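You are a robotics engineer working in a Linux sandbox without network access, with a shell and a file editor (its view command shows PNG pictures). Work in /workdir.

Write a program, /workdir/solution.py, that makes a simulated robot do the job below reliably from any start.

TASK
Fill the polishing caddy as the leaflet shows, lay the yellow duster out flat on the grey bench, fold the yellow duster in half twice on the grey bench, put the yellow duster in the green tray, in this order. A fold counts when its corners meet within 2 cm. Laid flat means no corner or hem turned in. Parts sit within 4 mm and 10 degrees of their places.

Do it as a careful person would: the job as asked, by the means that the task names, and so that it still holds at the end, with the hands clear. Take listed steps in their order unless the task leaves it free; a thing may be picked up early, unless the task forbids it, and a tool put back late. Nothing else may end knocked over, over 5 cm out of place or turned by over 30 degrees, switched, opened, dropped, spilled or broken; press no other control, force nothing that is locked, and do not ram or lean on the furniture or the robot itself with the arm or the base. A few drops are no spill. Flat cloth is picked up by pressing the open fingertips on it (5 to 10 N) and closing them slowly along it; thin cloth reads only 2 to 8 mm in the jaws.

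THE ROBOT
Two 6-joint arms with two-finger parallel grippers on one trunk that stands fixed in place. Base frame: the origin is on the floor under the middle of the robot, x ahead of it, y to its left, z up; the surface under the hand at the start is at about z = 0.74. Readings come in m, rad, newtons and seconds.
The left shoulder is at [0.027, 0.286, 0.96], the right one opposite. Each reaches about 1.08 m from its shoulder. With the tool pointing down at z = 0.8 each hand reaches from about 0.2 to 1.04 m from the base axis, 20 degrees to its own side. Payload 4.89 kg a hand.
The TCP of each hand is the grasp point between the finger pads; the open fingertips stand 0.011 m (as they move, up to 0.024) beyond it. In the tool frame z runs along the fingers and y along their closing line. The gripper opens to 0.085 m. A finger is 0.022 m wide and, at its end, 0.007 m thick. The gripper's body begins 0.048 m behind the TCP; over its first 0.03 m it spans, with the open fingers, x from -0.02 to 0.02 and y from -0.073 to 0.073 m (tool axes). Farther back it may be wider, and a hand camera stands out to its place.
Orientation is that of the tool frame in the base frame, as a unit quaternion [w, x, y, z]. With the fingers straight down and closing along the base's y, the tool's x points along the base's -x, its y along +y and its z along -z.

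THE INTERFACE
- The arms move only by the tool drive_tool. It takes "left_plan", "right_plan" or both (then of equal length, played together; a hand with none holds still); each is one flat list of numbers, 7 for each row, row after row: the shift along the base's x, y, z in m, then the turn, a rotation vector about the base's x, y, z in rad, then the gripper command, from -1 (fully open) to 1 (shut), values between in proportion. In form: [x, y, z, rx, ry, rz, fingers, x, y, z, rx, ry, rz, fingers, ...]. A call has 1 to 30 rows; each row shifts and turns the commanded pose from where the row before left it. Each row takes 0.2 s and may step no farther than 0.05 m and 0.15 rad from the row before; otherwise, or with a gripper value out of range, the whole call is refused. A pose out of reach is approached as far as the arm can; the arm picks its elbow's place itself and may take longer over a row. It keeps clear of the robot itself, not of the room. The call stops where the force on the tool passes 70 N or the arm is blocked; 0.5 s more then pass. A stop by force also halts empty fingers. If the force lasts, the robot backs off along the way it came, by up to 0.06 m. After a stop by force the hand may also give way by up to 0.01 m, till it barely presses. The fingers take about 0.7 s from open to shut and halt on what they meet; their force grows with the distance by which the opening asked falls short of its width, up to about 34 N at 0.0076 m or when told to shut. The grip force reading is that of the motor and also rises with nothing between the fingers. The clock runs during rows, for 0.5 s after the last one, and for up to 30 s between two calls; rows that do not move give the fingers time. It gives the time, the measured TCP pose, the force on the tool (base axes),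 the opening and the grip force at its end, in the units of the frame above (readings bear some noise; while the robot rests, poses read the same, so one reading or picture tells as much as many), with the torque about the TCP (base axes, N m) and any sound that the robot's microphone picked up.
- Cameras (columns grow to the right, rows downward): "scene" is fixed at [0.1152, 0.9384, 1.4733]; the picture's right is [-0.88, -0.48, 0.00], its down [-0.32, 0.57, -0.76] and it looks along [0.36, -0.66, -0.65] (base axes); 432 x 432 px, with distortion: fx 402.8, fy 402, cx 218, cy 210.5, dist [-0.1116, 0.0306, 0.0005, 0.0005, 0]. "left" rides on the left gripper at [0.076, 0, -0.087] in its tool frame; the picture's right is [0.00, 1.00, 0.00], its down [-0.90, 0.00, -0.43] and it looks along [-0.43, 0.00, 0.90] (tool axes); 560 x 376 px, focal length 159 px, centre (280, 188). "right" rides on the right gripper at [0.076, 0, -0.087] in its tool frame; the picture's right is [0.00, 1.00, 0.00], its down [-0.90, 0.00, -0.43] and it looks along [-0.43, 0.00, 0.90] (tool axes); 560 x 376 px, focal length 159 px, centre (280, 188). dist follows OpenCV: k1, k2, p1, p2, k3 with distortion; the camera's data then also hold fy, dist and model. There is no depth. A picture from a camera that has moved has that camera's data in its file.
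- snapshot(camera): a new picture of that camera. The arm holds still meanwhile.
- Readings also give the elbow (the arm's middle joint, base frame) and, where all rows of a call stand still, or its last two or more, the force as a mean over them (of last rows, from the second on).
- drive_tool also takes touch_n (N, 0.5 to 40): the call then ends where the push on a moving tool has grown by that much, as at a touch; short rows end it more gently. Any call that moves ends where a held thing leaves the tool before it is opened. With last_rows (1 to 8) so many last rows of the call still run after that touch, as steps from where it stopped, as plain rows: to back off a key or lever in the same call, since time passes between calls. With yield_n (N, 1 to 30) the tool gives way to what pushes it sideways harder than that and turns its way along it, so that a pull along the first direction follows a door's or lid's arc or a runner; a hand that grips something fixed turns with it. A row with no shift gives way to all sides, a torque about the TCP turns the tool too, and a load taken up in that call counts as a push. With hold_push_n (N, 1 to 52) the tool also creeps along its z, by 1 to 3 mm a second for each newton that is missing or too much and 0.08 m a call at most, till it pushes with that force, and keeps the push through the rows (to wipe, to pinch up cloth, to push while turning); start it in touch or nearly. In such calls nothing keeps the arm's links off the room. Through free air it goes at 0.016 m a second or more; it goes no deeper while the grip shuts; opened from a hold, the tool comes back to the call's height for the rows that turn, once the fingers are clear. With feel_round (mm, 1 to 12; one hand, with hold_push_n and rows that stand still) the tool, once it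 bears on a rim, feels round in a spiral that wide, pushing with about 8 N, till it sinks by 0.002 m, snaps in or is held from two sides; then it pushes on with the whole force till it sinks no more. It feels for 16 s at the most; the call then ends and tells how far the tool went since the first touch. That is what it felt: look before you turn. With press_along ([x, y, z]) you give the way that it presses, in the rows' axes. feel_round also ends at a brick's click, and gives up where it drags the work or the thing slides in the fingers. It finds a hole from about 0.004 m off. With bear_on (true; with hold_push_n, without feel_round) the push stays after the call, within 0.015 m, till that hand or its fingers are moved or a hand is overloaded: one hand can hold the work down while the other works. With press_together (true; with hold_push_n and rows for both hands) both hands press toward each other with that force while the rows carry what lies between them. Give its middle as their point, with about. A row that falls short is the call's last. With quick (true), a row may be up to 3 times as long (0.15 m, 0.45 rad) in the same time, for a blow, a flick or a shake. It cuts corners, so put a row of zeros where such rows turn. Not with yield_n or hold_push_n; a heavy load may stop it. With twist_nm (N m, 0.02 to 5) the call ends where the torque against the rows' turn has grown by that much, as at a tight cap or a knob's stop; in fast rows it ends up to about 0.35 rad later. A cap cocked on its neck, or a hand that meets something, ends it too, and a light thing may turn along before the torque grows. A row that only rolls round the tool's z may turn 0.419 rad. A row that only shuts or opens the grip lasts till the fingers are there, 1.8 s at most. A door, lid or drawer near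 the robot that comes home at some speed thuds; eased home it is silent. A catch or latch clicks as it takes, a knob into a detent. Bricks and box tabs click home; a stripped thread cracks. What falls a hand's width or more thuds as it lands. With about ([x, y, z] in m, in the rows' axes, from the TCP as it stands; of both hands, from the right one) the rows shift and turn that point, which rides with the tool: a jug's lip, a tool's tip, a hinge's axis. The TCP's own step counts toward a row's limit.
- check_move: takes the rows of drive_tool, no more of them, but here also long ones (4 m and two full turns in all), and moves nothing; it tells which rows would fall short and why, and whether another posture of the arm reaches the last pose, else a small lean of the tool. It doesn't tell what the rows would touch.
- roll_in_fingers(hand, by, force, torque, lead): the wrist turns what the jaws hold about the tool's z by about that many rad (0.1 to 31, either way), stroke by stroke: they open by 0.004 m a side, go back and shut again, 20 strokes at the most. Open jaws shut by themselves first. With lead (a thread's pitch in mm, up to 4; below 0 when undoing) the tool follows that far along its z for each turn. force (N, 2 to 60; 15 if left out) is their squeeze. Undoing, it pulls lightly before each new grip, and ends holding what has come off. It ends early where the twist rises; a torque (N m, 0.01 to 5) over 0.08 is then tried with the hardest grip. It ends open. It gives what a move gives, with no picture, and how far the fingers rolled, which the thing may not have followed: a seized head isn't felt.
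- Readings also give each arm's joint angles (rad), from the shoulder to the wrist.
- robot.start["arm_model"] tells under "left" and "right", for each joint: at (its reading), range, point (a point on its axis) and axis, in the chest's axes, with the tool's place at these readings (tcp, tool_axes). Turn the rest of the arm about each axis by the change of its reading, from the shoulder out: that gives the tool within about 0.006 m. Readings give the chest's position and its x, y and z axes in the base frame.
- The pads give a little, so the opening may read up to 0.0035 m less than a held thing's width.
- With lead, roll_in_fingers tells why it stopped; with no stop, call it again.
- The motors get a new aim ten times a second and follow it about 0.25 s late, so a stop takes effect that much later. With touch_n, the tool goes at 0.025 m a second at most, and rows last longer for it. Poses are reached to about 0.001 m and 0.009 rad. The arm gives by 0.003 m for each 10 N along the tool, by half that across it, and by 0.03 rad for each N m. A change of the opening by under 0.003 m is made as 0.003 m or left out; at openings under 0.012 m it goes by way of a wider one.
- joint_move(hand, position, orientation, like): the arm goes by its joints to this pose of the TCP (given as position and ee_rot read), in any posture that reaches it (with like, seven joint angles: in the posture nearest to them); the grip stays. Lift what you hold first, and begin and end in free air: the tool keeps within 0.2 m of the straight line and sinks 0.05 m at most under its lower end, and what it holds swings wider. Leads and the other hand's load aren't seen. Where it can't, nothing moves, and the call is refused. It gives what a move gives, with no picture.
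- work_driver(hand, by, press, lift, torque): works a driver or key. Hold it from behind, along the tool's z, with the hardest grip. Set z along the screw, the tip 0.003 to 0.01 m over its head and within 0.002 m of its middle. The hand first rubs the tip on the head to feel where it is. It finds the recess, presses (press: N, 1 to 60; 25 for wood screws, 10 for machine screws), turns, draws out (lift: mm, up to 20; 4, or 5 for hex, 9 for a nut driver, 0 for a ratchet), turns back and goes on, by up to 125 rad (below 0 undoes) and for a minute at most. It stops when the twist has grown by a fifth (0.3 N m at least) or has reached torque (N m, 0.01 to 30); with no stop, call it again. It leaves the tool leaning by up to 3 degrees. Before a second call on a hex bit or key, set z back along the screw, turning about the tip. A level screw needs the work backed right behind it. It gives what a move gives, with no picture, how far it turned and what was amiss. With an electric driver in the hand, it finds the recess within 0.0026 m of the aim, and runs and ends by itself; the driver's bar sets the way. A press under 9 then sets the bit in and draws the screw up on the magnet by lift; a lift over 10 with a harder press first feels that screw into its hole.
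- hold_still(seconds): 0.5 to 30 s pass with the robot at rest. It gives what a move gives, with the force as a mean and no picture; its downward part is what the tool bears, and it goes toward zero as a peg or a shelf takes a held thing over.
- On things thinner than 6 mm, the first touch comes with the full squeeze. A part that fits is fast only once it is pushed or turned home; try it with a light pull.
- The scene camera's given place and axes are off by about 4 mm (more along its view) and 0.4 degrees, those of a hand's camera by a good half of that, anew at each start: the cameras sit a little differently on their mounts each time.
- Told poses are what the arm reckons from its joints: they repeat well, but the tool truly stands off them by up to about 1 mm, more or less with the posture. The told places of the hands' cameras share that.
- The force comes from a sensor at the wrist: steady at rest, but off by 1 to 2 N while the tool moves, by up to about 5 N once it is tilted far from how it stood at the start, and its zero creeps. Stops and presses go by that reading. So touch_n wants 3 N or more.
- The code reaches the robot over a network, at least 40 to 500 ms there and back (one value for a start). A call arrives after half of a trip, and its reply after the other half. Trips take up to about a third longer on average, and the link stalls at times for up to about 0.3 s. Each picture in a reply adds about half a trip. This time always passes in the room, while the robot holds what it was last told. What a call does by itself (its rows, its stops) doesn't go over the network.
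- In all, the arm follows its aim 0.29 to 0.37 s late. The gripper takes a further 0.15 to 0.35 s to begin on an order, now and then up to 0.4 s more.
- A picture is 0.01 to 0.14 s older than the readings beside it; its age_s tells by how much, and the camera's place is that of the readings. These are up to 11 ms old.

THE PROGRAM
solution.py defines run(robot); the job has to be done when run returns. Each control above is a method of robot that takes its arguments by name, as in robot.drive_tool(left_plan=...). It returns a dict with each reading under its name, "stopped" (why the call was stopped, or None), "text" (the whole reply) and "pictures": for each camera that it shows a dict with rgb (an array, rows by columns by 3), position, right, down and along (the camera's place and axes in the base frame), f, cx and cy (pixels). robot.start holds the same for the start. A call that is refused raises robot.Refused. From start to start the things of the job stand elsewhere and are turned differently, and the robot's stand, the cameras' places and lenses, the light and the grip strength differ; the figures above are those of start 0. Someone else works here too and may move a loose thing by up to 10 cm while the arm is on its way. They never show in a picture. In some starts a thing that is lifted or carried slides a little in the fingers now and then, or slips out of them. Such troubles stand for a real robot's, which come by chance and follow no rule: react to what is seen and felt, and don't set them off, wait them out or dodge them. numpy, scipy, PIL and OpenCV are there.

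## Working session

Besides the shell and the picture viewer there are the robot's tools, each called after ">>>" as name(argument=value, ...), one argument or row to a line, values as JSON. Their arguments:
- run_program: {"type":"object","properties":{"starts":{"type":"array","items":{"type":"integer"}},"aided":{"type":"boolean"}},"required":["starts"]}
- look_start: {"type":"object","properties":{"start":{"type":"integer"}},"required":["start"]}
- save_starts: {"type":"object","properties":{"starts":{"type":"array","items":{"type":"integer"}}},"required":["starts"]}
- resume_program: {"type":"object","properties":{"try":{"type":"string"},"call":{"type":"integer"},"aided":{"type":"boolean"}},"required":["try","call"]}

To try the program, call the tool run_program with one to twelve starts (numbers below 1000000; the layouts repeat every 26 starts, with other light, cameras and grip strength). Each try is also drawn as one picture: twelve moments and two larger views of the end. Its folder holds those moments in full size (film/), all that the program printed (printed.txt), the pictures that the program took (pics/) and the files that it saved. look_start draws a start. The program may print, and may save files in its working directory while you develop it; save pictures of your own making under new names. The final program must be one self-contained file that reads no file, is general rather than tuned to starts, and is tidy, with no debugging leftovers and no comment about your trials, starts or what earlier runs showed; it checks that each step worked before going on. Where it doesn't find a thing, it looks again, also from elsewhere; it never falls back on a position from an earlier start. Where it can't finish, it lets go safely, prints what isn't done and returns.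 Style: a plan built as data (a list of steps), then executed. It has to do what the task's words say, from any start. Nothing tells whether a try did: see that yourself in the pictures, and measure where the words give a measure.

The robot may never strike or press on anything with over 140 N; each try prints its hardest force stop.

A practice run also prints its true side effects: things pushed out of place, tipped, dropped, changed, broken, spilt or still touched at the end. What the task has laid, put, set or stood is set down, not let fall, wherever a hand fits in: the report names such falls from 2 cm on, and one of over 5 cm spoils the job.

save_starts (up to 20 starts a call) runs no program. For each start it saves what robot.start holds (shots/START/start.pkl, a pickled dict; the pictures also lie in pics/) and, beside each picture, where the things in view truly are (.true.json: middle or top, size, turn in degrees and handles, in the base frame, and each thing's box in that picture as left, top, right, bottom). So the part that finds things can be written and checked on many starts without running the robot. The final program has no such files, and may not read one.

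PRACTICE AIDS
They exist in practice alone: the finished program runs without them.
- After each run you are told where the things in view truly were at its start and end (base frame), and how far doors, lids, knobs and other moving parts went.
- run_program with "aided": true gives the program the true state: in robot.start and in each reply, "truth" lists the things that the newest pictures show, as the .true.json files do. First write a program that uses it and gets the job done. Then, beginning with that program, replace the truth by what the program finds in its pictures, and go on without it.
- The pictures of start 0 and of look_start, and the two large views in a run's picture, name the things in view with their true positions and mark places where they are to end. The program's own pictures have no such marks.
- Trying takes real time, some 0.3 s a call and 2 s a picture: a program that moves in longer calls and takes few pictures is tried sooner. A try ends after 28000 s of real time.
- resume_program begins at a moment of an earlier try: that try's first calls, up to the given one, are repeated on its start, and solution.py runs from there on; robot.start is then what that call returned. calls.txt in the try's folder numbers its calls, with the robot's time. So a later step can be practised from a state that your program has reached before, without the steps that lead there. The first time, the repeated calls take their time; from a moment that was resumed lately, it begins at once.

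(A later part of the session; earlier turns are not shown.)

```bash
cd /workdir; cat src/p2_caddy.py; cat src/p4_plan.py
```

```text
HOVER_Z = 0.9
PARKED = {"left": (0.5, 0.5, 1.05), "right": (0.45, -0.42, 1.05)}


class CaddyWork:
    """Finds the parts, stands up those that have toppled, and puts each into its pocket."""

    def __init__(self, arms):
        self.arms, self.layout = arms, Layout()
        self.seated, self.doubted = set(), set()
        self.overview = None

    def find_caddy(self):
        """Finds the board and the caddy, and learns from the empty pockets how the hands' cameras sit."""
        arms, layout = self.arms, self.layout
        for spot in ((0.58, -0.13), (0.58, 0.1), (0.58, -0.35), (0.68, -0.13)):
            arms.move("left", (PARKED["left"], DOWN, FULL_GAP))
            view = arms.look_down_on("right", np.array(spot), 1.1, gap=FULL_GAP)
            if layout.find_board(view) and layout.find_caddy(view) and self.calibrate("right") and self.calibrate("left"):
                return
        raise Trouble("the caddy was not found")

    def calibrate(self, hand):
        arms, layout = self.arms, self.layout
        reach = layout.caddy.centre - SHOULDERS[hand]
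        spot = SHOULDERS[hand] + unit(reach) * min(np.linalg.norm(reach), 0.81)
        arms.mount[hand] = np.zeros(6)
        views = [arms.look_down_on(hand, spot, z, yaw)
                 for yaw, z in ((-1.57, 0.98), (-1.57, HOVER_Z), (0, HOVER_Z), (1.57, HOVER_Z), (1.57, 0.98))]
        arms.move(hand, (PARKED[hand] if hand == "left" else at(spot - (0.2, 0.3), 1.05), DOWN))
        mount, caddy, sights = find_mount(views, layout.caddy)
        if sights >= 12:
            arms.mount[hand] = mount
            layout.caddy = caddy if hand == "right" else layout.caddy
        return sights >= 12

    def survey(self, wide=False):
        """Looks over the board from three sides and finds every part."""
        layout = self.layout
        self.arms.rise("right", HOVER_Z)
        side, back, far = (0.22, -0.06, 0.3) if wide else (0.13, -0.12, 0.2)
        views = [self.arms.look_down_on("right", layout.board.centre + offset, z, gap=FULL_GAP)
                 for offset, z in (((-0.04, 0), 1.07), ((back, side), 1.0), ((back, -side), 1.0))]
        self.overview = views[0]
        layout.find_board(views[0])
        layout.find_caddy(views[0])
        layout.poses = {part: self.home(part) for part in self.seated}
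        for part in PLAINEST_FIRST:
            if part not in self.seated:
                pose = layout.search(part, views, layout.board.centre + [(-0.23, -0.4), (far, 0.36)])
                if pose.fit > 0.1:
                    layout.poses[part] = pose

    def examine(self, pose):
        """The pose of a part from close by: from above, and from both ends if it lies."""
        way = 0.5 * math.pi if pose.standing() else bearing(pose.axis)
        spots = [pose.centre[:2] + heading(way) * step for step in (-0.14, 0, 0.14)]
        views = [self.arms.look_down_on("right", spot, HOVER_Z, wrap(way + math.pi / 2, math.pi), FULL_GAP)
                 for spot in spots if np.linalg.norm(spot - SHOULDERS["right"]) < 0.83]
        seen = self.layout.search(pose.part, views, pose.centre[:2] + [(-0.03,), (0.03,)], 1.0) if views else pose
        if seen.fit < 0.05:
            raise Trouble("it is no longer where it was seen")
        return seen

    def home(self, part):
        return Pose(part, at(self.layout.caddy.place(part.pocket), POCKET_Z + part.height / 2))

    def obstacles(self, part):
        caddy = self.layout.caddy
        top = caddy.place(Grid(-caddy.size / 2, caddy.size / 2, 0.008).xy.reshape(-1, 2))
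        others = [pose.points() for other, pose in self.layout.poses.items() if other is not part]
        return np.vstack([np.c_[top, np.full(len(top), CADDY_Z)], *others])

    def fill(self, part):
        """Works on a part until it is seen in its pocket."""
        wide = False
        for _ in range(12):
            self.survey(wide)
            wide = part not in self.layout.poses and not wide
            if part not in self.layout.poses:
                continue
            try:
                if self.advance(self.layout.poses[part]):
                    self.seated.add(part)
                    return
            except Trouble as trouble:
                print(f"{part.name}: {trouble}; trying again")
                self.doubted.add(part)
                self.let_go(part)
        raise Trouble(f"the {part.name} is not in its pocket")

    def advance(self, pose):
        """Takes the next step that a part needs; True once it is seated."""
        part, layout = pose.part, self.layout
        if np.linalg.norm(pose.centre[:2] - self.home(part).centre[:2]) < 0.012 and self.is_seated(part):
            return True
        if part in self.doubted or pose.axis[2] < 0.96:
            pose = self.examine(pose)
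        astride = 0.004 < layout.board.outside(pose.along(part.height)) < part.radius + 0.008
        if astride or pose.axis[2] < 0.96:
            self.shift(pose)
            return False
        gap = 2 * part.radius + 0.016
        yaw, room = self.roomiest_yaw(pose, gap)
        near = [p for other, p in layout.poses.items() if other not in (part, BRUSH, *self.seated)]
        if room < 0.002 and near:
            self.shift(min(near, key=lambda p: np.linalg.norm(p.along(p.part.height) - pose.centre - 0.06 * UP)))
            return False
        pocket = self.sight_pocket(part, HOVER_Z)
        self.insert(self.take(pose, yaw, gap), pocket)
        return self.is_seated(part)

    def roomiest_yaw(self, pose, gap):
        """The turn of the hand that leaves most room round a standing part, and that room."""
        place = pose.centre + UP * (pose.part.grip - pose.part.height / 2 + tip_reach(2 * pose.part.radius))
        points = self.obstacles(pose.part)
        points = np.vstack([points[points[:, 2] > place[2] - 0.02], UP * 9])
        yaws = np.arange(-1.8, 2.4, 0.13)
        room = np.array([clearance(place, tool(yaw), hand_boxes(gap), points) for yaw in yaws])
        best = np.argmax(room.clip(None, 0.016) - 0.001 * np.abs(yaws - 1.57))
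        return yaws[best], room[best]

    def carrying_height(self, pose, place, axes, goal, turned):
        """The lowest height of the TCP at which the hand can carry a part straight across."""
        load = (pose.points() - place) @ axes
        boxes = np.concatenate([hand_boxes(2 * pose.part.radius), [[load.min(0), load.max(0)]]])
        points = self.obstacles(pose.part)
        shares = np.linspace(0, 1, 25)
        steps = list(zip(place + np.outer(shares, goal - place), between(axes, turned, shares).as_matrix() @ axes))
        for z in np.arange(max(place[2], goal[2]) + 0.025, 0.96, 0.012):
            if all(clearance(at(p, z), a, boxes, points) > 0.012 and lowest(at(p, z), a, boxes) > BOARD_Z + 0.018
                   for p, a in steps):
                return z
        return 0.96

    def grip(self, hand, part, place, gap):
        """Lowers the open hand round a part and shuts it."""
        arms = self.arms
        arms.move(hand, (at(place, arms.place(hand)[2]), None, gap), (place + 0.035 * UP,))
        if not arms.go(hand, (place,), touch_n=5):
            raise Trouble("the fingers met something")
        arms.go(hand, (None, None, 0.0), (None,))
        if abs(arms.gap(hand) - 2 * part.radius) > 0.005:
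            arms.go(hand, (None, None, gap), (None,))
            raise Trouble("the fingers did not close on it")

    def take(self, pose, yaw, gap):
        """Grips a standing part by its top; gives its exact pose."""
        part = pose.part
        view = self.arms.look_down_on("right", pose.centre, HOVER_Z, yaw, gap)
        ground = float(self.layout.ground(pose.centre))
        if ground == CADDY_Z and pose.along(0)[2] < (CADDY_Z + POCKET_Z) / 2:
            ground = POCKET_Z
        centre, share = find_circle(view, pose.centre, part.rims + (0, ground), 0.007)
        if share < 0.45:
            raise Trouble("its outline is not clear")
        self.grip("right", part, at(centre, ground + part.grip + tip_reach(2 * part.radius)), gap)
        return Pose(part, at(centre, ground + part.height / 2))

    def sight_pocket(self, part, z):
        for reach in (0.006, 0.012, 0.012):
            view = self.arms.look_down_on("right", self.layout.caddy.place(part.pocket), z, math.pi / 2)
            centre, share = find_pocket(view, self.layout.caddy, part, reach)
            if share > 0.7:
                return centre
            self.layout.find_caddy(self.arms.look_down_on("right", self.layout.board.centre, 1.07))
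        raise Trouble("its pocket is not to be seen")

    def insert(self, pose, pocket):
        """Carries the part just gripped to its pocket, and lets go only when it has sunk in."""
        arms, part = self.arms, pose.part
        place, axes = arms.place("right"), arms.axes("right")
        foot = (pose.along(0) - place) @ axes * (1, 0, 1)
        gap = 2 * part.radius + 0.01
        turned = tool(self.roomiest_yaw(self.home(part), gap)[0])
        z = self.carrying_height(pose, place, axes, at(pocket, POCKET_Z + foot[2]), turned)

        def over(height):
            return (at(pocket, height) - arms.axes("right") @ foot,)

        def sunk():
            return CADDY_Z - (arms.place("right") + arms.axes("right") @ foot)[2] > 0.01

        arms.move("right", (at(place, z),))
        for _ in range(2):
            arms.move("right", (at(pocket, z), turned), (at(pocket, min(z, CADDY_Z + 0.018 + foot[2])),))
            for height in (CADDY_Z + 0.005, POCKET_Z - 0.006):
                arms.go("right", over(height), touch_n=4)
            if not sunk() and arms.gap("right") > 0.01:
                arms.go("right", (None,), (None,), (None,), hold_push_n=8, feel_round=4)
            if sunk() or arms.gap("right") < 0.01:
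                arms.go("right", (None, None, gap), (None,))
                arms.rise("right", HOVER_Z)
                return
            z = 0.875 + foot[2]
            arms.rise("right", z)
            pocket = self.sight_pocket(part, z)
        raise Trouble("it did not sink into its pocket")

    def is_seated(self, part):
        home = self.home(part)
        view = self.arms.look_down_on("right", home.centre, HOVER_Z, yaw_of(self.arms.axes("right")))
        centre, share = find_circle(view, home.centre, part.rims + (0, POCKET_Z), 0.008)
        signs = np.vstack([view.match(paint) for paint in part.paints])
        shown, area = part.support(view, signs, at(centre, home.centre[2])[None], UP, part.fine)
        return share > 0.45 and shown[0] > 0.4 * area[0] and np.linalg.norm(centre - home.centre[:2]) < 0.006

    def free_spots(self, part, near, radius):
        """Level, empty spots on the board and beside it, the nearest first."""
        layout, view = self.layout, self.overview
        grid = Grid(layout.board.centre - (0.2, 0.36), layout.board.centre + (0.14, 0.28), 0.005)
        plain = view.sample(np.maximum(view.match("bench"), view.match("board")), grid.points(BOARD_Z))
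        room = ndimage.distance_transform_edt(np.pad(cv2.blur(plain, (3, 3)) > 0.3, 1))[1:-1, 1:-1] * grid.cell
        spots = grid.xy[::4, ::4][room[::4, ::4] > radius + 0.018]
        apart = np.linalg.norm(spots[:, None] - self.obstacles(part)[::3, :2], axis=-1).min(1) > radius + 0.035
        edge = layout.board.outside(spots)
        spots = spots[apart & ((edge < -radius - 0.005) | (edge > radius + 0.025))]
        cost = (np.linalg.norm(spots - near[:2], axis=1) + 0.1 * (layout.board.outside(spots) > 0)
                + 2 * (layout.board.centre[0] - 0.1 - spots[:, 0]).clip(0))
        return spots[np.argsort(cost)]

    def holds(self, pose):
        """Ways to hold a part for moving it: (hand, its axes, the turns it may then make), the best first."""
        if pose.standing():
            yield "right", tool(self.roomiest_yaw(pose, 2 * pose.part.radius + 0.026)[0]), [np.eye(3)]
            return
        way = bearing(pose.axis)
        hands = HANDS if pose.axis[1] > 0.3 and pose.centre[1] > -0.05 else ("right",)
        for hand, (yaw, pitch) in itertools.product(hands, ((way, -0.85), (way, -0.65), (wrap(way + math.pi), 0.65))):
            if abs(yaw) < 2.6:
                aims = sorted((0, 0.8, -0.8, 1.57, -1.57, 2.4, -2.4), key=lambda aim: abs(aim - yaw))
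                yield hand, tool(yaw, pitch), [turn(UP, aim - yaw) @ upright_to(pose.axis).T for aim in aims]
        yield "right", tool(wrap(way, math.pi)), [turn(UP, wrap(-math.pi / 2 - way))]

    def shift(self, pose):
        """Sets a part down on a free spot: upright if the hand has room for that, else better placed for it."""
        part, arms, ground = pose.part, self.arms, self.layout.ground
        gap = min(2 * part.radius + 0.026, FULL_GAP)
        shut, opened = hand_boxes(2 * part.radius), hand_boxes(gap)
        points = self.obstacles(part)
        held = pose.along(part.height * 0.55)
        for hand, axes, turns in self.holds(pose):
            place = held - axes[:, 2] * (tip_reach(2 * part.radius) - 0.008)
            raised = max(0, ground(held) + 0.002 - lowest(place, axes, shut))
            place = place + raised * UP
            approach = [(at(place, 0.95), axes), (place,)]
            if raised > 0.008 or clearance(place, axes, opened, points) < 0.002 or not arms.reaches({hand: approach}):
                continue
            radius = part.radius if (turns[0] @ pose.axis)[2] > 0.8 else max(part.radius, part.height / 2)
            for spot, spin in itertools.product(self.free_spots(part, held, radius)[:30], turns):
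                turned, below = spin @ axes, ((pose.points() - pose.centre) @ spin[2]).min()
                goal = at(spot, ground(spot) - below) + spin @ (place - pose.centre)
                if (abs(yaw_of(turned)) < 2.6 and clearance(goal, turned, opened, points) > 0.012
                        and lowest(goal, turned, opened) > ground(spot) + 0.002):
                    z = self.carrying_height(pose, place, axes, goal, turned)
                    across = [(at(place, z),), (at(goal, z), turned), (goal + 0.02 * UP,)]
                    if arms.reaches({hand: approach + across + [(goal,)]}):
                        if hand == "left":
                            arms.move("right", (PARKED["right"], DOWN))
                        arms.move(hand, (*approach[0], gap))
                        self.grip(hand, part, place, gap)
                        arms.move(hand, *across)
                        self.set_down(hand, goal[2], gap)
                        return
        raise Trouble("there is no room to move it")

    def set_down(self, hand, z, gap):
        arms = self.arms
        arms.go(hand, (at(arms.place(hand), z - 0.015),), touch_n=3)
        arms.go(hand, (None, None, gap), (None,))
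        self.withdraw(hand)

    def withdraw(self, hand):
        self.arms.rise(hand, 0.95)
        self.arms.go(hand, (PARKED[hand] if hand == "left" else None, tool(yaw_of(self.arms.axes(hand))), FULL_GAP))

    def let_go(self, part):
        """Puts down whatever a hand still holds, and raises both hands."""
        arms = self.arms
        for hand in HANDS:
            if arms.asked[hand] == 0 and arms.gap(hand) > 0.01:
                arms.rise(hand, 0.95)
                spots = self.free_spots(part, arms.place(hand), 0.03)
                spot = spots[0] if len(spots) else self.layout.board.centre - (0, 0.22)
                arms.go(hand, (at(spot, 0.95),), (at(spot, 0.86),))
                self.set_down(hand, 0.77, min(2 * part.radius + 0.02, FULL_GAP))
            self.withdraw(hand)


Step = collections.namedtuple("Step", "name action recover again")
LEAFLET_ORDER = (WOOL, TIN, CREAM, RED, BRUSH, OIL, POLISH)
FLAT = "lay the duster flat"
TRIES = 4


def plan(caddy, duster):
    """The job: each step checks its own result, and names the step from which to start again if that check fails."""
    return [
        Step("find the caddy", caddy.find_caddy, caddy.raise_hands, "find the caddy"),
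        *(Step(f"put the {part.name} in the caddy", functools.partial(caddy.fill, part),
               functools.partial(caddy.let_go, part), None) for part in LEAFLET_ORDER),
        Step("check the caddy", caddy.check, caddy.raise_hands, None),
        Step("make room on the bench", duster.make_room, caddy.raise_hands, "make room on the bench"),
        Step(FLAT, duster.lay_flat, duster.let_go, FLAT),
        Step("fold the duster once", duster.fold_once, duster.let_go, FLAT),
        Step("fold the duster again", duster.fold_again, duster.let_go, FLAT),
        Step("put the duster in the tray", duster.put_in_tray, duster.let_go, FLAT),
        Step("slide the tray back", duster.return_tray, caddy.raise_hands, "slide the tray back"),
    ]
```

```bash
cd /workdir; cat src/p1_sight.py
```

```text
def find_box(grid, weight, size, yaws):
    """The rectangle of this size that covers most weight, and the mean weight under it."""
    best = None
    span = np.array(size) / grid.cell
    middle = (np.array(grid.shape[::-1]) - 1) / 2
    for yaw in yaws:
        spin = cv2.getRotationMatrix2D(tuple(middle), -math.degrees(yaw), 1.0)
        turned = cv2.warpAffine(weight.astype(np.float32), spin, grid.shape[::-1])
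        mean = cv2.blur(turned, tuple(int(n) | 1 for n in span[::-1]), borderType=cv2.BORDER_CONSTANT)
        _, most, _, spot = cv2.minMaxLoc(cv2.GaussianBlur(mean, (0, 0), 1.0))
        if best is None or most > best[1]:
            best = Box(grid.place((cv2.invertAffineTransform(spin) @ [*spot, 1])[::-1]), yaw, size), most
    return best


def find_circle(view, guess, rims, reach, hollow=False):
    """The centre of level circles (radius, z) on one axis near a guess, and the share of their edge that was seen."""
    ring = heading(np.arange(48) * math.pi / 24)
    shade = np.sqrt(view.colour)

    def slopes(centres, radii, z):
        xy = centres[:, None, None] + ring[:, None] * radii[:, None]
        points = np.concatenate([xy, np.full_like(xy[..., :1], z)], -1).reshape(len(centres), -1, 3)
        seen = view.sample(shade, points).reshape(len(centres), len(ring), len(radii), 3)
        rise = seen[:, :, 4:] - seen[:, :, :-4]
        return rise.sum(-1).clip(0) if hollow else np.linalg.norm(rise, axis=-1)

    pixel = (view.place[2] - rims[0][1]) / view.focal
    centres = Grid(guess[:2] - reach, guess[:2] + reach, pixel / 2).xy.reshape(-1, 2)
    votes = sum(np.sqrt(slopes(centres, r + np.arange(-2, 3) * pixel / 2.5, z)).sum((1, 2)) for r, z in rims)
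    centre = centres[np.argmax(votes)]
    steps = np.arange(-9, 10) * pixel / 3
    for _ in range(3):
        misses = []
        for r, z in rims:
            slope = slopes(centre[None], r + steps, z)[0]
            peak = np.maximum(slope - 0.7 * slope.max(1, keepdims=True), 1e-9)
            misses.append(peak @ steps[2:-2] / peak.sum(1))
        fit = optimize.least_squares(
            lambda p: (np.array(misses) - ring @ p[:2] - p[2:, None]).ravel() / pixel, np.zeros(2 + len(rims)),
            loss="cauchy", f_scale=0.25, x_scale=pixel)
        centre = centre + fit.x[:2]
    return centre, np.mean(np.abs(fit.fun) < 0.4)


class Part:
    """A round part: painted bands (top, radius, paint) from the foot up, in mm, and how it is gripped and seen."""

    def __init__(self, name, bands, foot, pocket, grip, rims):
        self.name = name
        self.height = bands[-1][0] / 1000
        self.radius = max(r for _, r, _ in bands) / 1000
        self.pocket = np.array(pocket[:2]) / 1000
        self.bore = pocket[2] / 1000
        self.grip = grip / 1000
        self.rims = np.array(rims) / 1000
        self.paints = sorted({foot, *(paint for _, _, paint in bands)})
        self.marks = [k for k, paint in enumerate(self.paints) if paint not in ("metal", "white", "black")]
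        self.coarse, self.fine = (self.surface(bands, foot, spacing) for spacing in (9, 3.5))

    def surface(self, bands, foot, spacing):
        """Patches of the surface about the part's middle: places, outward areas and paints."""
        strips = [((0, 0), (bands[0][1], 0), foot)]
        for (low, _, _), (high, r, paint), (_, above, _) in zip([(0, 0, "")] + bands, bands, bands[1:] + [(0, 0, "")]):
            strips.append(((r, low), (r, high), paint))
            if above < r:
                strips.append(((r, high), (above, high), paint))
        places, areas, paints = [], [], []
        for start, end, paint in strips:
            along = np.subtract(end, start)
            rings = math.ceil(np.linalg.norm(along) / spacing)
            for r, z in start + np.outer((np.arange(rings) + 0.5) / rings, along):
                count = max(4, round(2 * math.pi * r / spacing))
                for out in heading((np.arange(count) + z) * 2 * math.pi / count):
                    places.append(at(out * r, z) / 1000 - UP * self.height / 2)
                    areas.append(at(out * along[1], -along[0]) * 2e-6 * math.pi * r / count / rings)
                    paints.append(self.paints.index(paint))
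        return np.array(places), np.array(areas), np.array(paints)

    def support(self, view, signs, centres, axis, patches):
        """For each centre: the signs of the part's paints summed over its outline, and that outline's area in pixels."""
        places, areas, paints = patches
        spin = upright_to(axis)
        q = ((centres - view.place) @ view.axes.T)[:, None] + places @ spin.T @ view.axes.T
        depth = np.maximum(q[..., 2], 0.02)
        size = np.maximum(-(q * (areas @ spin.T @ view.axes.T)).sum(-1), 0) * view.focal ** 2 / depth ** 3
        px = (q[..., :2] / depth[..., None] * view.focal + view.centre).astype(np.float32)
        rows = view.rgb.shape[0]
        seen = cv2.remap(signs, px[..., 0], px[..., 1].clip(0, rows - 1) + np.float32(paints * rows), cv2.INTER_LINEAR)
        return (seen * size).sum(1), size.sum(1)


class Pose:
    """Where a part is: its middle and the direction of its top."""

    def __init__(self, part, centre, axis=UP, fit=1.0):
        self.part, self.centre, self.axis, self.fit = part, np.array(centre, float), unit(axis), fit

    def standing(self):
        return self.axis[2] > 0.8

    def along(self, height):
        return self.centre + self.axis * (height - self.part.height / 2)

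    def points(self):
        return self.centre + self.part.coarse[0] @ upright_to(self.axis).T


TIN = Part("wax tin", [(36, 26, "green")], "metal", (-25, 80, 26.9), 21, [(26, 35)])
WOOL = Part("steel wool", [(15, 21, "steel"), (36.5, 21, "paper"), (48, 21, "steel")], "steel",
            (-25, 13, 21.9), 25, [(21, 47)])
CREAM = Part("cream pot", [(3, 16, "metal"), (30, 16, "cream"), (33.5, 16, "metal"), (41, 16, "cream")], "metal",
             (-25, -89, 16.8), 23, [(16, 40)])
RED = Part("red pot", [(3, 16, "metal"), (30, 16, "red"), (33.5, 16, "metal"), (41, 16, "red")], "metal",
           (-25, -42, 16.8), 23, [(16, 40)])
BRUSH = Part("brush", [(66, 9, "handle"), (84, 8.5, "brass"), (104, 9.5, "bristle")], "handle",
             (37, -68, 9.8), 45, [(9.5, 103)])
OIL = Part("oil bottle", [(20, 14, "orange"), (51, 14, "white"), (62, 14, "orange"), (74, 7.5, "black"),
                          (92, 2.5, "black")], "orange", (37, -12, 14.8), 40, [(14, 60), (7.5, 72)])
POLISH = Part("polish bottle", [(19.5, 19, "blue"), (62.5, 19, "white"), (76, 19, "blue"), (82, 11, "blue"),
                                (97, 11, "white")], "blue", (37, 55, 19.8), 50, [(19, 71), (11, 96)])
PLAINEST_FIRST = (POLISH, OIL, TIN, RED, CREAM, WOOL, BRUSH)


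def find_pocket(view, caddy, part, reach):
    return find_circle(view, caddy.place(part.pocket), [(part.bore, CADDY_Z)], reach, hollow=True)


def find_mount(views, caddy):
    """How a camera truly sits (shift and turn in its own axes), from views of the empty pockets; and the caddy's pose."""
    sights = []
    for view, part in itertools.product(views, PLAINEST_FIRST):
        column, row = view.project(at(caddy.place(part.pocket), CADDY_Z))
        if 30 < row < CLEAR_ROWS - 20 and 100 < column < 460:
            centre, share = find_pocket(view, caddy, part, 0.012)
            if share > 0.5:
                sights.append((view, view.project(at(centre, CADDY_Z)), part.pocket))

    def misses(p):
        box = Box(p[6:8], p[8], CADDY_SIZE)
        gaps = [view.remounted(p[:6]).on_plane(pixel, CADDY_Z)[:2] - box.place(pocket) for view, pixel, pocket in sights]
        return np.r_[np.ravel(gaps) / 0.0003, p[:3] / 0.006, p[3:6] / 0.012]

    fit = optimize.least_squares(misses, np.r_[np.zeros(6), caddy.centre, caddy.yaw], loss="soft_l1", x_scale=0.003)
    return fit.x[:6], Box(fit.x[6:8], fit.x[8], CADDY_SIZE), np.sum(np.abs(fit.fun[:-6]) < 3) // 2


class Layout:
    """The board, the caddy and the parts, as last seen."""

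    def __init__(self):
        self.board = self.caddy = None
        self.poses = {}

    def find_board(self, view):
        grid = Grid(view.place[:2] - 0.45, view.place[:2] + 0.45, 0.002)
        wood = np.maximum(view.match("board"), view.match("caddy")) - view.match("bench") - view.match("floor") / 2
        wood[CLEAR_ROWS + 20:] = 0
        box, fit = find_box(grid, view.sample(wood, grid.points(BOARD_Z)), BOARD_SIZE, np.radians(np.arange(-20, 21)))
        if fit > 0.5:
            self.board = box
        return fit > 0.5

    def find_caddy(self, view):
        grid = Grid(self.board.centre - 0.32, self.board.centre + 0.32, 0.0015)
        brown = view.sample(view.match("caddy") * 1.3 - 0.3 - view.match("board") / 2, grid.points(CADDY_Z))
        last = self.caddy.yaw if self.caddy else self.board.yaw
        rough, _ = find_box(grid, brown, CADDY_SIZE, last + np.radians(np.arange(-60, 61, 6)))
        box, fit = find_box(grid, brown, CADDY_SIZE, rough.yaw + np.radians(np.arange(-4, 4.1, 0.5)))
        if fit > 0.2:
            self.caddy = box
        return fit > 0.2

    def ground(self, points):
        """The height of what a part would stand on."""
        return np.select([self.caddy.outside(points) < 0, self.board.outside(points) < 0.01], [CADDY_Z, BOARD_Z], BENCH_Z)

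    def background(self, view):
        """How well each pixel fits what lies behind the parts there."""
        if view.behind is None:
            caddy = np.minimum(*(self.caddy.outside(view.on_plane(view.pixels, z)) for z in (CADDY_Z, BOARD_Z)))
            board = self.board.outside(view.on_plane(view.pixels, BOARD_Z))
            fits = [np.maximum(view.match("duster"), 0.25), view.match("floor") * (board > 0.025),
                    np.maximum(view.match("caddy"), view.match("bristle")) * (caddy < 0.004)]
            for paint, where, spread in (("board", board < 0.004, (0.05, 0.07, 0.2)),
                                         ("bench", board > -0.004, (0.035, 0.03, 0.17))):
                share = ((view.match(paint) > 0.6) & where).astype(np.float32)[..., None]
                sums = cv2.blur(np.dstack([view.tone * share, share]), (41, 41))
                miss = (cv2.blur(view.tone, (2, 2)) - sums[..., :3] / (sums[..., 3:] + 1e-4)) / spread
                fits.append(where * (sums[..., 3] > 0.02) / (1 + 0.3 * (miss ** 2).sum(-1) ** 2))
            view.behind = np.max(fits, axis=0)
        return view.behind

    def signs(self, view, part, others):
        """For each paint of the part, stacked: up to 1 where a pixel shows it, down to -1 where it shows background."""
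        clear = np.zeros(view.rgb.shape[:2], np.uint8)
        clear[1:CLEAR_ROWS] = 1
        for pose in others:
            cv2.fillConvexPoly(clear, cv2.convexHull(view.project(pose.points()).clip(-999, 999).astype(np.int32)), 0)
        behind = self.background(view)
        return np.vstack([(view.match(p) * (1 - 0.15 * behind) - behind) * clear for p in part.paints]).astype(np.float32)

    def search(self, part, views, region, standing=1.1):
        """The pose of a part that best fits the views, standing or lying, within a region of the bench."""
        others = [pose for other, pose in self.poses.items() if other is not part]
        signs = [self.signs(view, part, others) for view in views]
        xy = Grid(*region, 0.005).xy.reshape(-1, 2)
        lying = np.c_[heading(np.arange(12) * math.pi / 6), np.zeros(12)]
        starts = []
        for axes, height, count in (([UP], part.height / 2, 3000), (lying, part.radius, 700)):
            centres = np.c_[xy, self.ground(xy) + height]
            hints = []
            for view, sign in zip(views, signs):
                shown = sign.reshape(-1, *view.rgb.shape[:2]).clip(0)[part.marks].max(0)
                blur = 0.6 * max(part.radius, part.height / 3) * view.focal / (view.place[2] - BENCH_Z)
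                hints.append(view.sample(cv2.GaussianBlur(shown, (0, 0), blur), centres[None])[0])
            centres = centres[np.argsort(-np.sqrt(hints).sum(0))[:count]]
            sums = np.array([sum(part.support(v, s, centres, axis, part.coarse)[0] for v, s in zip(views, signs))
                             for axis in axes])
            way, spot = np.unravel_index(np.argmax(sums), sums.shape)
            starts.append(Pose(part, centres[spot], axes[way]))
        starts.append(Pose(part, starts[1].centre, -starts[1].axis))

        def merit(entry):
            """A part that has toppled off the board mostly points away from it."""
            score, pose = entry
            away = unit(pose.centre[:2] - self.board.centre) @ pose.axis[:2]
            return score * (standing if pose.standing() else 1 + 0.04 * away * (self.board.outside(pose.centre) > 0))

        return max((self.settle(pose, views, signs) for pose in starts), key=merit)[1]

    @staticmethod
    def settle(pose, views, signs, slack=(0.02, 0.02, 0.008, 0.4, 0.4)):
        """Shifts and tilts a pose until it fits best; gives its score and the new pose."""
        part, spin = pose.part, upright_to(pose.axis)

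        def moved(p):
            p = p * (0.004, 0.004, 0.004, 0.1, 0.1)
            return pose.centre + p[:3], unit(spin @ [p[3], p[4], 1]), (p ** 2 / np.square(slack)).sum()

        def tally(p):
            centre, axis, _ = moved(p)
            return np.sum([part.support(v, s, centre[None], axis, part.fine) for v, s in zip(views, signs)], axis=0)[:, 0]

        area = tally(np.zeros(5))[1]
        best = optimize.minimize(lambda p: 0.05 * moved(p)[2] - tally(p)[0] / area, np.zeros(5), method="Nelder-Mead",
                                 options=dict(initial_simplex=np.vstack([np.zeros(5), np.eye(5)]), xatol=0.03, fatol=1e-3))
        score, seen = tally(best.x)
        return -best.fun * area, Pose(part, *moved(best.x)[:2], score / seen)
```

```bash
cd /workdir; cat dev/devlog.py dev/cl2.py dev/run_cloth.py dev/run_caddy.py dev/exp21.py dev/exp20.py; cat dev/story.py dev/v35.py dev/v36.py
```

```text
# ---------------------------------------------------------------- dev only
import json as _json, time as _time, pickle as _pickle
class Spy:
    """Logs calls, and keeps pictures with their truth."""
    def __init__(s, robot):
        s.r = robot; s.start = robot.start; s.Refused = robot.Refused; s.n = 0; s.t0 = _time.time(); s.last = s.rd = robot.start; s.k = 0
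        s.log = open('log.txt', 'w')
    def __getattr__(s, name):
        f = getattr(s.r, name)
        def call(**kw):
            r = f(**kw); s.n += 1
            if name == 'check_move': return r
            s.last = r
            if 'time' in r: s.rd = r
            o = {k: (len(v) // 7 if k.endswith('_plan') else v) for k, v in kw.items()}
            hs = [h for h in ('left', 'right') if h + '_plan' in kw or kw.get('hand') == h]
            line = f"#{s.n} t={r.get('time','')} real={_time.time()-s.t0:.0f} {name} {o} " + ' '.join(f"{h}:p={r[h+'_position']} F={r[h+'_wrist_force']} gap={r[h+'_finger_gap']} gf={r[h+'_grasp_force']}" for h in hs)
            if r.get('stopped'): line += ' STOP ' + r['stopped'][:110]
            extra = [l for l in r['text'].split('\n') if not l.startswith(('left', 'right', 'chest', 'time', 'taken', 'stopped in'))]
            if extra: line += ' TEXT ' + ' | '.join(extra)[:300]
            if name == 'snapshot':
                s.k += 1
                _pickle.dump({**s.rd, **r}, open(f'snap{s.k:03d}_{kw["camera"]}.pkl', 'wb'))
                line += f' snap{s.k:03d}'
                d = s.thing('yellow duster')
                if d and s.cloth: line += f" open={d['lies_open']} top={d['top_z']} own={d['own_corners']}"
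            s.log.write(line + '\n'); s.log.flush()
            return r
        return call
    cloth = True
    def thing(s, name):
        for t in s.last.get('truth') or []:
            if t['name'] == name: return t
    def note(s, *a):
        s.log.write('   ' + ' '.join(str(np.round(x, 4).tolist()) if isinstance(x, (np.ndarray, float)) else str(x) for x in a) + '\n'); s.log.flush()
import os
RUN=int(os.path.basename(os.getcwd())[:3]) if os.path.basename(os.getcwd())[:3].isdigit() else 0
def own(robot): return np.array(robot.thing('yellow duster')['own_corners'])
def resumed(robot):
    a=Arms.__new__(Arms); a.robot=robot; a.state=robot.hold_still(seconds=0.5); a.asked={h:(0.0 if a.gap(h)<0.012 else a.gap(h)) for h in HANDS}; a.mount={h:np.zeros(6) for h in HANDS}; return a
def must(ok):
    if not ok: raise RuntimeError('stopped')
def spread_of(o): return round(1000*max(np.linalg.norm(p-q) for p in o for q in o))
def mm(x): return (np.array(x)*1000).round().astype(int).tolist()
def pinchV(a,spots,gap,push,rows=2):
    must(a.follow({h:[(at(q,0.82),R,gap),(at(q,0.754+tip_reach(gap)),)] for h,(q,R) in spots.items()}))
    a.follow({h:[(at(q,0.745),)] for h,(q,R) in spots.items()},touch_n=4)
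    a.follow({h:[(None,),(None,),(None,)] for h in spots},hold_push_n=push)
    tq=[a.state[h+'_torque'] for h in spots]
    a.follow({h:[(None,)]+[(None,None,gap*(1-(k+1)/rows)) for k in range(rows)]+[(None,)] for h in spots},hold_push_n=push)
    return tq
def traced(robot,obj,names):
    for n in names:
        def w(f,n=n):
            def g(*a,**k):
                robot.note('>',n)
                try: r=f(*a,**k)
                except Trouble as t: robot.note('!!',n,t); raise
                if isinstance(r,Outline):
                    robot.note('<',n,'box',r.box.centre,round(r.box.yaw,3),r.box.size,'share',round(r.share,3),'gaps',mm(np.linalg.norm(r.edge - r.box.corners()[:, None], axis=-1).min(1)),'hem',bool(r.far_hem()))
                elif n=='find_tray':
                    t=robot.thing('green tray'); robot.note('<',n,r.centre,round(math.degrees(r.yaw),1),'true',t and (t['centre'],(t['yaw']+45)%90-45))
                elif r is not None: robot.note('<',n,r,*([robot.rd[h+'_finger_gap'] for h in HANDS] if n=='pinch' else []))
                return r
            g.__name__=n; return g
        setattr(obj,n,w(getattr(obj,n)))
def brief(robot,tag):
    d=robot.thing('yellow duster')
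    if d:
        o=np.array(d['own_corners']); D=sorted(round(1000*np.linalg.norm(o[i]-o[j])) for i in range(4) for j in range(i))
        print(tag,'t',round(robot.rd['time']),D[:2] if D[2]>200 and D[0]<200 else D[-1] if D[-1]<200 else D[:4]); robot.note('=',tag,d['lies_open'],d['top_z'],D,mm(o-o.mean(0)))
TR=['find_tray','slide_tray','outline','outline_in','pinch','let_go','hanging_length','trail','take_tip','spread','uncover_hem','shake_out','is_flat','fold_once','fold_again','scoop','put_in_tray','check_tray']
def run(robot):
    robot=Spy(robot); a=Arms(robot); c=CaddyWork(a); d=DusterWork(a,c.layout)
    traced(robot,d,TR)
    fm=find_mount
    def fm2(*x):
        r=fm(*x); robot.note('mount',r[0],r[1].centre,r[2]); return r
    globals()['find_mount']=fm2
    robot.cloth=False; c.find_caddy(); robot.cloth=True
    try:
        d.make_room(); d.lay_flat(); brief(robot,'flat')
        for f in (d.fold_once,d.fold_again,d.put_in_tray,d.return_tray):
            try: f()
            except Trouble as t: print('TROUBLE',t); d.let_go()
            brief(robot,getattr(f,'__name__',''))
    except Trouble as t: print('TROUBLE',t)
    robot.note('origin',d.origin)
TN={TIN:'green wax tin',WOOL:'steel wool roll',CREAM:'cream touch-up pot',RED:'red touch-up pot',BRUSH:'round dusting brush',OIL:'orange oil bottle',POLISH:'blue polish bottle'}
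def traced(robot,obj,names):
    for n in names:
        def w(f,n=n):
            def g(*a,**k):
                robot.note('>',n,*[x.name if isinstance(x,Part) else (x.part.name,x.centre.round(3).tolist(),x.axis.round(2).tolist(),round(float(x.fit),2)) for x in a if isinstance(x,(Part,Pose))])
                try: r=f(*a,**k)
                except Trouble as t: robot.note('!!',n,t); raise
                if r is not None: robot.note('<',n,(r.centre.round(3).tolist(),round(float(r.fit),2)) if isinstance(r,Pose) else r)
                return r
            return g
        setattr(obj,n,w(getattr(obj,n)))
def run(robot):
    global find_circle
    robot=Spy(robot); robot.cloth=False; a=Arms(robot); c=CaddyWork(a)
    traced(robot,c,['advance','shift','examine','carrying_height','take','insert','is_seated','let_go'])
    c.find_caddy(); robot.note('mount',a.mount['right'])
    fc=find_circle
    def fc2(*x,**k):
        r=fc(*x,**k); robot.note('circle',r[0],round(r[1],2),'off',r[0]-x[1][:2]); return r
    find_circle=fc2
    for p in (WOOL,TIN,CREAM,RED,BRUSH,OIL,POLISH): c.fill(p)
def rel(robot,a,tag,hand='left'):
    robot.snapshot(camera=hand); o=own(robot); t=robot.thing('yellow duster')
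    print(tag,'spread',spread_of(o),mm(o-(a.place(hand) if tag=='hover' else o.mean(0))),'top',t['top_z'],'gap',a.gap(hand)); return o
VARS=[(0.085,0.028,7,0.005),(0.066,0.0,7,0.005),(0.085,0.04,5,0.005),(0.075,0.018,7,-0.02)]
def run(robot):
    robot=Spy(robot); a=resumed(robot); d=DusterWork(a,None); h='left'
    d.origin=np.array([0.445,0.097 if 'start11' in os.getcwd() else 0.2])
    gap,stop,push,dx=VARS[(RUN-47)%len(VARS)]; print(gap,stop,push,dx)
    d.stand_by('right')
    box=d.outline().box; o0=own(robot); xy=box.place((dx,-0.0015)); s=d.spot(0.14,-0.165); axes=closing_along(box.axes[1])
    a.move(h,(at(xy,0.88),axes,gap),(at(xy,0.756+tip_reach(gap)),))
    a.go(h,(at(xy,BENCH_Z+0.005),),touch_n=4)
    a.go(h,(None,),(None,),*[(None,None,g) for g in np.linspace(gap,stop,math.ceil((gap-stop)/0.015)+1)],(None,),(None,),hold_push_n=push)
    robot.snapshot(camera=h); print('gathered',mm(own(robot)-o0),a.gap(h),robot.thing('yellow duster')['top_z'])
    if stop: a.go(h,(at(xy,0.745+tip_reach(0)),),(None,),(None,None,0.0),(None,))
    d.tighten(h)
    robot.snapshot(camera=h); print('pinched',mm(own(robot)-o0),a.gap(h))
    touch = 0.898
    def P(run,z,lean): return (at(s+LEFT*run,z),leaning(closing_along(LEFT),LEFT,lean))
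    d.carry({h:[(at(xy,0.86),),(at((xy+s)/2,touch+0.02),)]+[P(0,touch+0.018,0.2)]*4}); rel(robot,a,'hover')
    d.carry({h:[P(*q) for q in [(0.05, touch - 0.024, 0.2), (0.12, touch - 0.034, 0.3), (0.22, 0.785, 0.6), (0.245, 0.773, 0.6)]]})
    d.release(h,gap=0.022); d.outline(); rel(robot,a,'end')
def rep(robot,a,d,tag,o0,k=3):
    robot.snapshot(camera='left'); o=own(robot); print(tag,'t',round(robot.rd['time']),'snap',robot.k,mm(o-o0),mm(o[:,2]),robot.thing('yellow duster')['top_z']); return o
def press(a,c,w,insets,push,rows,h='left'):
    z=BENCH_Z+0.006+tip_reach(0)
    a.move(h,(at(c-w*0.05,0.88),DOWN,0.0),(at(c-w*0.05,z),))
    for inset in insets:
        a.go(h,(at(c-w*inset,z),),step=0.015)
        a.go(h,(at(c-w*inset,z-0.01),),touch_n=4)
        a.go(h,*[(None,)]*rows,hold_push_n=push)
        robot_.snapshot(camera='left'); print('   pressed',mm(own(robot_)[:,2]),a.gap(h),a.force(h),mm(a.place(h)))
        a.go(h,(at(a.place(h),z),))
    a.go(h,(at(a.place(h),0.88),))
def run(robot):
    global robot_
    robot=robot_=Spy(robot); a=resumed(robot); d=DusterWork(a,None); d.origin=np.array([0.397,0.2])
    box=d.outline().box; o0=own(robot); m=o0.mean(0)[:2]; print(mm(o0))
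    for way,insets,push,rows in (((1,-1),[0.02],20,8),((1,-1),[0.02],20,25),((1,-1),[0.03],20,8),((1,-1),[0.01],20,8),((-1,-1),[0.02],20,8),((-1,-1),[0.02],35,8)):
        c=max(box.corners(),key=lambda c:(c-m)@way)
        press(a,c,unit(c-box.centre),insets,push,rows)
        o=rep(robot,a,d,f'pressed {way} {insets} {push} {rows}',o0)
    d.outline()
import sys,re
exec(open('/workdir/dev/t3.py').read())
def story(run):
    out=[];ims=[];last=None;names=[]
    for l in open(run+'/log.txt'):
        l=l.strip()
        m=re.search(r'snap(\d+) ?(open=\S+)?',l)
        if l.startswith('#') and 'snapshot' in l: last=re.search(r' snap(\d+)',l).group(1); op=re.search(r'open=(\S+)',l); op=op and op.group(1)
        if l.startswith('#') and 'STOP' in l and 'as much as was asked' not in l: out.append('[STOP '+l.split('STOP')[1][14:70]+']')
        if l.startswith("< outline_in"): out.append(f'({last}:{op})'); ims.append(last)
        elif l.startswith(('< hanging','< spread')): out.append(l[2:3].upper()+'='+l.split()[-1][:5])
        elif l.startswith('< pinch'): out.append('pinch '+' '.join(x for x in l.split()[2:] if x!='True' and (x=='False' or float(x)<0.02)))
        elif l.startswith('!!') and not l.startswith(('!! uncover',)): out.append(l)
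        elif l.startswith(('> uncover','> shake','> fold','> put','> slide','> let_go')): out.append('|'+l[2:].upper())
    return ' '.join(out),ims
def top(run,k,size=0.56,px=200,origin=None):
    d,v=load(f'{run}/snap{int(k):03d}*'); t=T(d).get('yellow duster')
    c=np.array(t['centre'][:2]) if origin is None else origin
    g=Grid(c-size/2,c+size/2,size/px); im=v.sample(bgr(v),g.points(0.742))
    if t:
        for i,o in enumerate(t['own_corners']):
            p=g.index(o)[::-1].round().astype(int); cv2.circle(im,tuple(p.tolist()),3,[(0,0,255),(255,0,0),(255,0,255),(0,160,0)][i],-1 if o[2]<0.75 else 1)
    return im[::-1,::-1].copy()
if __name__=='__main__':
    ims=[];lab=[]
    for r in sys.argv[2:]:
        for run in sorted(glob.glob('runs/'+r)):
            s,ks=story(run); print(run[5:],s,'\n')
            n=int(sys.argv[1])
            if n:
                ks=ks[:n]; ims+=[top(run,k,0.5,170) for k in ks]+[np.zeros((171,171,3),np.uint8)]*(-len(ks)%9); lab+=[run.split('start')[1]+':'+k.lstrip('0') for k in ks]+['']*(-len(ks)%9)
    if ims: mont(ims,'view/a.png',9,1,lab)
exec(open('/workdir/dev/t3.py').read())
import sys
run=sys.argv[1]; ims=[];lab=[]
for k in sys.argv[2:]:
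    d,v=load(f'runs/{run}/snap{int(k):03d}*'); im=bgr(v)[:260,100:460]; ims.append(im); lab.append(k)
mont(ims,'view/a.png',4,1,lab)
exec(open('/workdir/dev/t3.py').read())
import sys
ims=[];lab=[]
cols=int(sys.argv[1])
for spec in sys.argv[2:]:
    run,ks=spec.split(':')
    for k in ks.split(','):
        d,v=load(f'runs/{run}/snap{int(k):03d}*'); im=bgr(v)
        t=T(d).get('yellow duster') if d.get('truth') else None
        m=(v.match('duster')>0.5); 
        ys,xs=np.nonzero(m)
        im=cv2.resize(im,None,fx=2,fy=2,interpolation=cv2.INTER_CUBIC)
        if t:
            for i,o in enumerate(t['own_corners']):
                p=(v.project(o)*2+0.5).round().astype(int); cv2.circle(im,tuple(p.tolist()),3,[(0,0,255),(255,0,0),(255,0,255),(0,160,0)][i],1)
        ims.append(im[40:440,360:760]); lab.append(run.split('start')[1]+':'+k)
mont(ims,'view/a.png',cols,1,lab)
```

```bash
cd /workdir; cat dev/exp12.py; for r in 018 019 047 048 049 050; do echo == $r; cat runs/${r}_*/printed.txt | head -20; done; nproc; free -g
```

```text
def fold2(a,robot,front,yc):
    b=box(a.look('left'),front,yc); b=b[np.argsort(-b[:,0])]
    f,n=b[:2].mean(0),b[2:].mean(0); h=unit(f-n); y=math.atan2(h[1],h[0])
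    sp={'left':(f-h*0.016,tool(y,-0.1)),'right':(n+h*0.016,tool(y,0.3))}
    a.follow({k:[(at(q+(h if k=='left' else -h)*0.05,0.9),R,0.075)] for k,(q,R) in sp.items()})
    a.into=np.zeros(2); pinchN(a,sp,0.075)
    s=np.linalg.norm(a.place('left')-a.place('right')); xm=front+0.12; X={'left':xm+s/2-0.001,'right':xm-s/2+0.001}; R={'left':tool(0,-0.1),'right':tool(0,0.3)}
    must(a.follow({k:[(at([X[k],a.place(k)[1]],0.85),R[k]),(at([X[k],yc-0.05],0.91),),(at([X[k],yc-0.14],0.91),),(None,)] for k in HANDS},step=0.03))
    holding(a); a.look('scene')
    must(a.follow({k:[(at([X[k],yc-0.05],0.86),),(at([X[k],yc+0.04],0.787),),(at([X[k],yc+0.08],0.778),)] for k in HANDS},step=0.03))
    a.look('right')
    a.follow({h:[(None,None,0.04),(None,),(a.place(h)+[0,0.03,0.015],),(a.place(h)+[0,0.04,0.07],)] for h in HANDS})
    a.follow({'right':[(at([front+0.0,yc-0.3],0.98),)]})
    return topv(a,robot,front,yc)
def tray_frame(robot):
    t=robot.thing('green tray'); return np.array(t['centre'][:2]), wrap(math.radians(t['yaw']),math.pi/2)
def carry1(a,robot,b,front,yc):
    c,ty=tray_frame(robot); h='left'
    b=b[np.argsort(-b[:,1])]; m=b[:2].mean(0); d=unit(m-b[2:].mean(0)); y=math.atan2(d[1],d[0])-math.pi/2
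    gap=0.075
    pinchN(a,{h:(m-d*(gap/2+0.008),tool(y))},gap)
    D=heading(ty+math.pi/2); p=a.place(h)
    must(a.go(h,(p+at(d*0.0,0.05),),(p+at(d*0.02,0.11),),(at(c-D*0.13,0.89),tool(ty)),(None,),step=0.03))
    a.look('scene')
    must(a.go(h,(at(c-D*0.10,0.86),),(at(c-D*0.02,0.80),),(at(c+D*0.02,0.782),),step=0.02))
    a.look('scene')
    a.go(h,(at(c+D*0.02,0.755),),touch_n=3)
    a.go(h,(None,),(None,),(at(c+D*0.03,a.place(h)[2]),),(at(c+D*0.04,a.place(h)[2]),None,0.025),(at(c+D*0.05,a.place(h)[2]),None,0.05),(None,None,0.07),(None,),hold_push_n=5)
    a.go(h,(a.place(h)+[0,0,0.06],),(at(c+[0.03,0],0.95),DOWN,0.085))
    a.look(h)
def run(robot):
    robot=Spy(robot); a=resumed(robot)
    front=0.45; yc=0.205
    b=fold2(a,robot,front,yc)
    a.look('left')
    carry1(a,robot,b,front,yc)
== 018
(0.205, 0.05, 7, 0, 2) dt 7.9 z 0.7635 0.7665 gap 0.0039 gf 4.1 lifted 0.0023 30.0 y [0.343, 0.07, 0.053, 0.353] after [0.35, 0.065, 0.048, 0.36]
(0.13, 0.08, 7, 0, 2) dt 4.4 z 0.7556 0.7665 gap 0.0051 gf 29.6 lifted 0.0051 30.2 y [0.311, 0.103, 0.093, 0.326] after [0.317, 0.079, 0.066, 0.332]
(0.28, 0.05, 12, 0, 2) dt 7.7 z 0.7631 0.7663 gap 0.0062 gf 4.2 lifted 0.002 29.8 y [0.288, 0.078, 0.065, 0.318] after [0.323, 0.078, 0.065, 0.342]
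(0.205, 0.08, 12, 0, 2) dt 5.1 z 0.7555 0.7662 gap 0.0039 gf 29.6 lifted 0.0035 29.8 y [0.269, 0.097, 0.079, 0.297] after [0.295, 0.097, 0.078, 0.321]
(0.13, 0.05, 4, 0, 2) dt 4.1 z 0.7638 0.7669 gap 0.0101 gf 28.0 lifted 0.0101 27.1 y [0.299, 0.12, 0.1, 0.325] after [0.299, 0.103, 0.075, 0.325]
(0.28, 0.08, 7, 0.2, 2) dt 4.9 z 0.7566 0.7682 gap 0.0082 gf 28.6 lifted 0.0043 17.9 y [0.278, 0.087, 0.065, 0.294] after [0.275, 0.087, 0.065, 0.293]
(0.205, 0.065, 10, 0, 6) dt 4.8 z 0.7595 0.7659 gap 0.0039 gf 29.9 lifted 0.0039 29.7 y [0.265, 0.12, 0.094, 0.299] after [0.265, 0.098, 0.074, 0.299]
(0.15, 0.065, 18, 0, 2) dt 8.4 z 0.7598 0.7659 gap 0.0039 gf 10.8 lifted 0.0035 10.2 y [0.269, 0.116, 0.113, 0.303] after [0.269, 0.104, 0.087, 0.303]
== 019
== 047
0.085 0.028 7 0.005
gathered [[-1, -28, 0], [-1, -27, 0], [-4, 26, 0], [-4, 26, -1]] 0.0264 0.765
pinched [[14, -59, 0], [4, -37, 1], [-25, 33, 0], [-27, 36, 1]] 0.0048
hover spread 63 [[74, 17, -140], [65, -12, -156], [48, -23, -160], [43, -37, -147]] top 0.92 gap 0.0048
end spread 59 [[29, 24, -1], [6, -4, -4], [-15, -14, -2], [-18, -5, 6]] top 0.772 gap 0.0851
== 048
0.066 0.0 7 0.005
gathered [[3, -34, 0], [2, -27, 0], [2, 31, 0], [2, 31, -1]] 0.0044 0.778
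pinched [[4, -33, 1], [3, -27, 0], [2, 36, 0], [3, 36, -1]] 0.0033
hover spread 48 [[72, 13, -150], [69, -8, -161], [57, -25, -157], [57, -33, -152]] top 0.921 gap 0.0033
end spread 31 [[13, 16, -3], [4, -6, -4], [-7, -7, 1], [-8, -4, 6]] top 0.763 gap 0.0851
== 049
0.085 0.04 5 0.005
gathered [[-1, -22, 0], [0, -21, 0], [-2, 20, 0], [-2, 21, -1]] 0.0392 0.759
pinched [[0, -31, 0], [1, -31, 0], [-2, 16, 0], [1, 34, -1]] 0.004
hover spread 34 [[70, 10, -152], [68, -7, -159], [52, 7, -175], [64, -16, -153]] top 0.906 gap 0.004
end spread 58 [[12, 20, -2], [0, 5, -2], [-15, -32, -2], [4, 8, 8]] top 0.785 gap 0.0851
== 050
0.075 0.018 7 -0.02
gathered [[-10, -22, 0], [-9, -22, 0], [-9, 23, 0], [-9, 23, 0]] 0.0161 0.767
pinched [[-10, -25, 0], [-8, -24, 0], [-9, 29, 0], [-9, 29, -1]] 0.0048
hover spread 69 [[80, 14, -159], [51, 11, -175], [80, -38, -154], [75, -47, -147]] top 0.911 gap 0.0044
end spread 71 [[22, 15, -1], [-46, -7, -1], [12, -5, -1], [11, -4, 4]] top 0.767 gap 0.0851
2
               total        used        free      shared  buff/cache   available
Mem:               3           0           3           0           0           3
Swap:              0           0           0
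```

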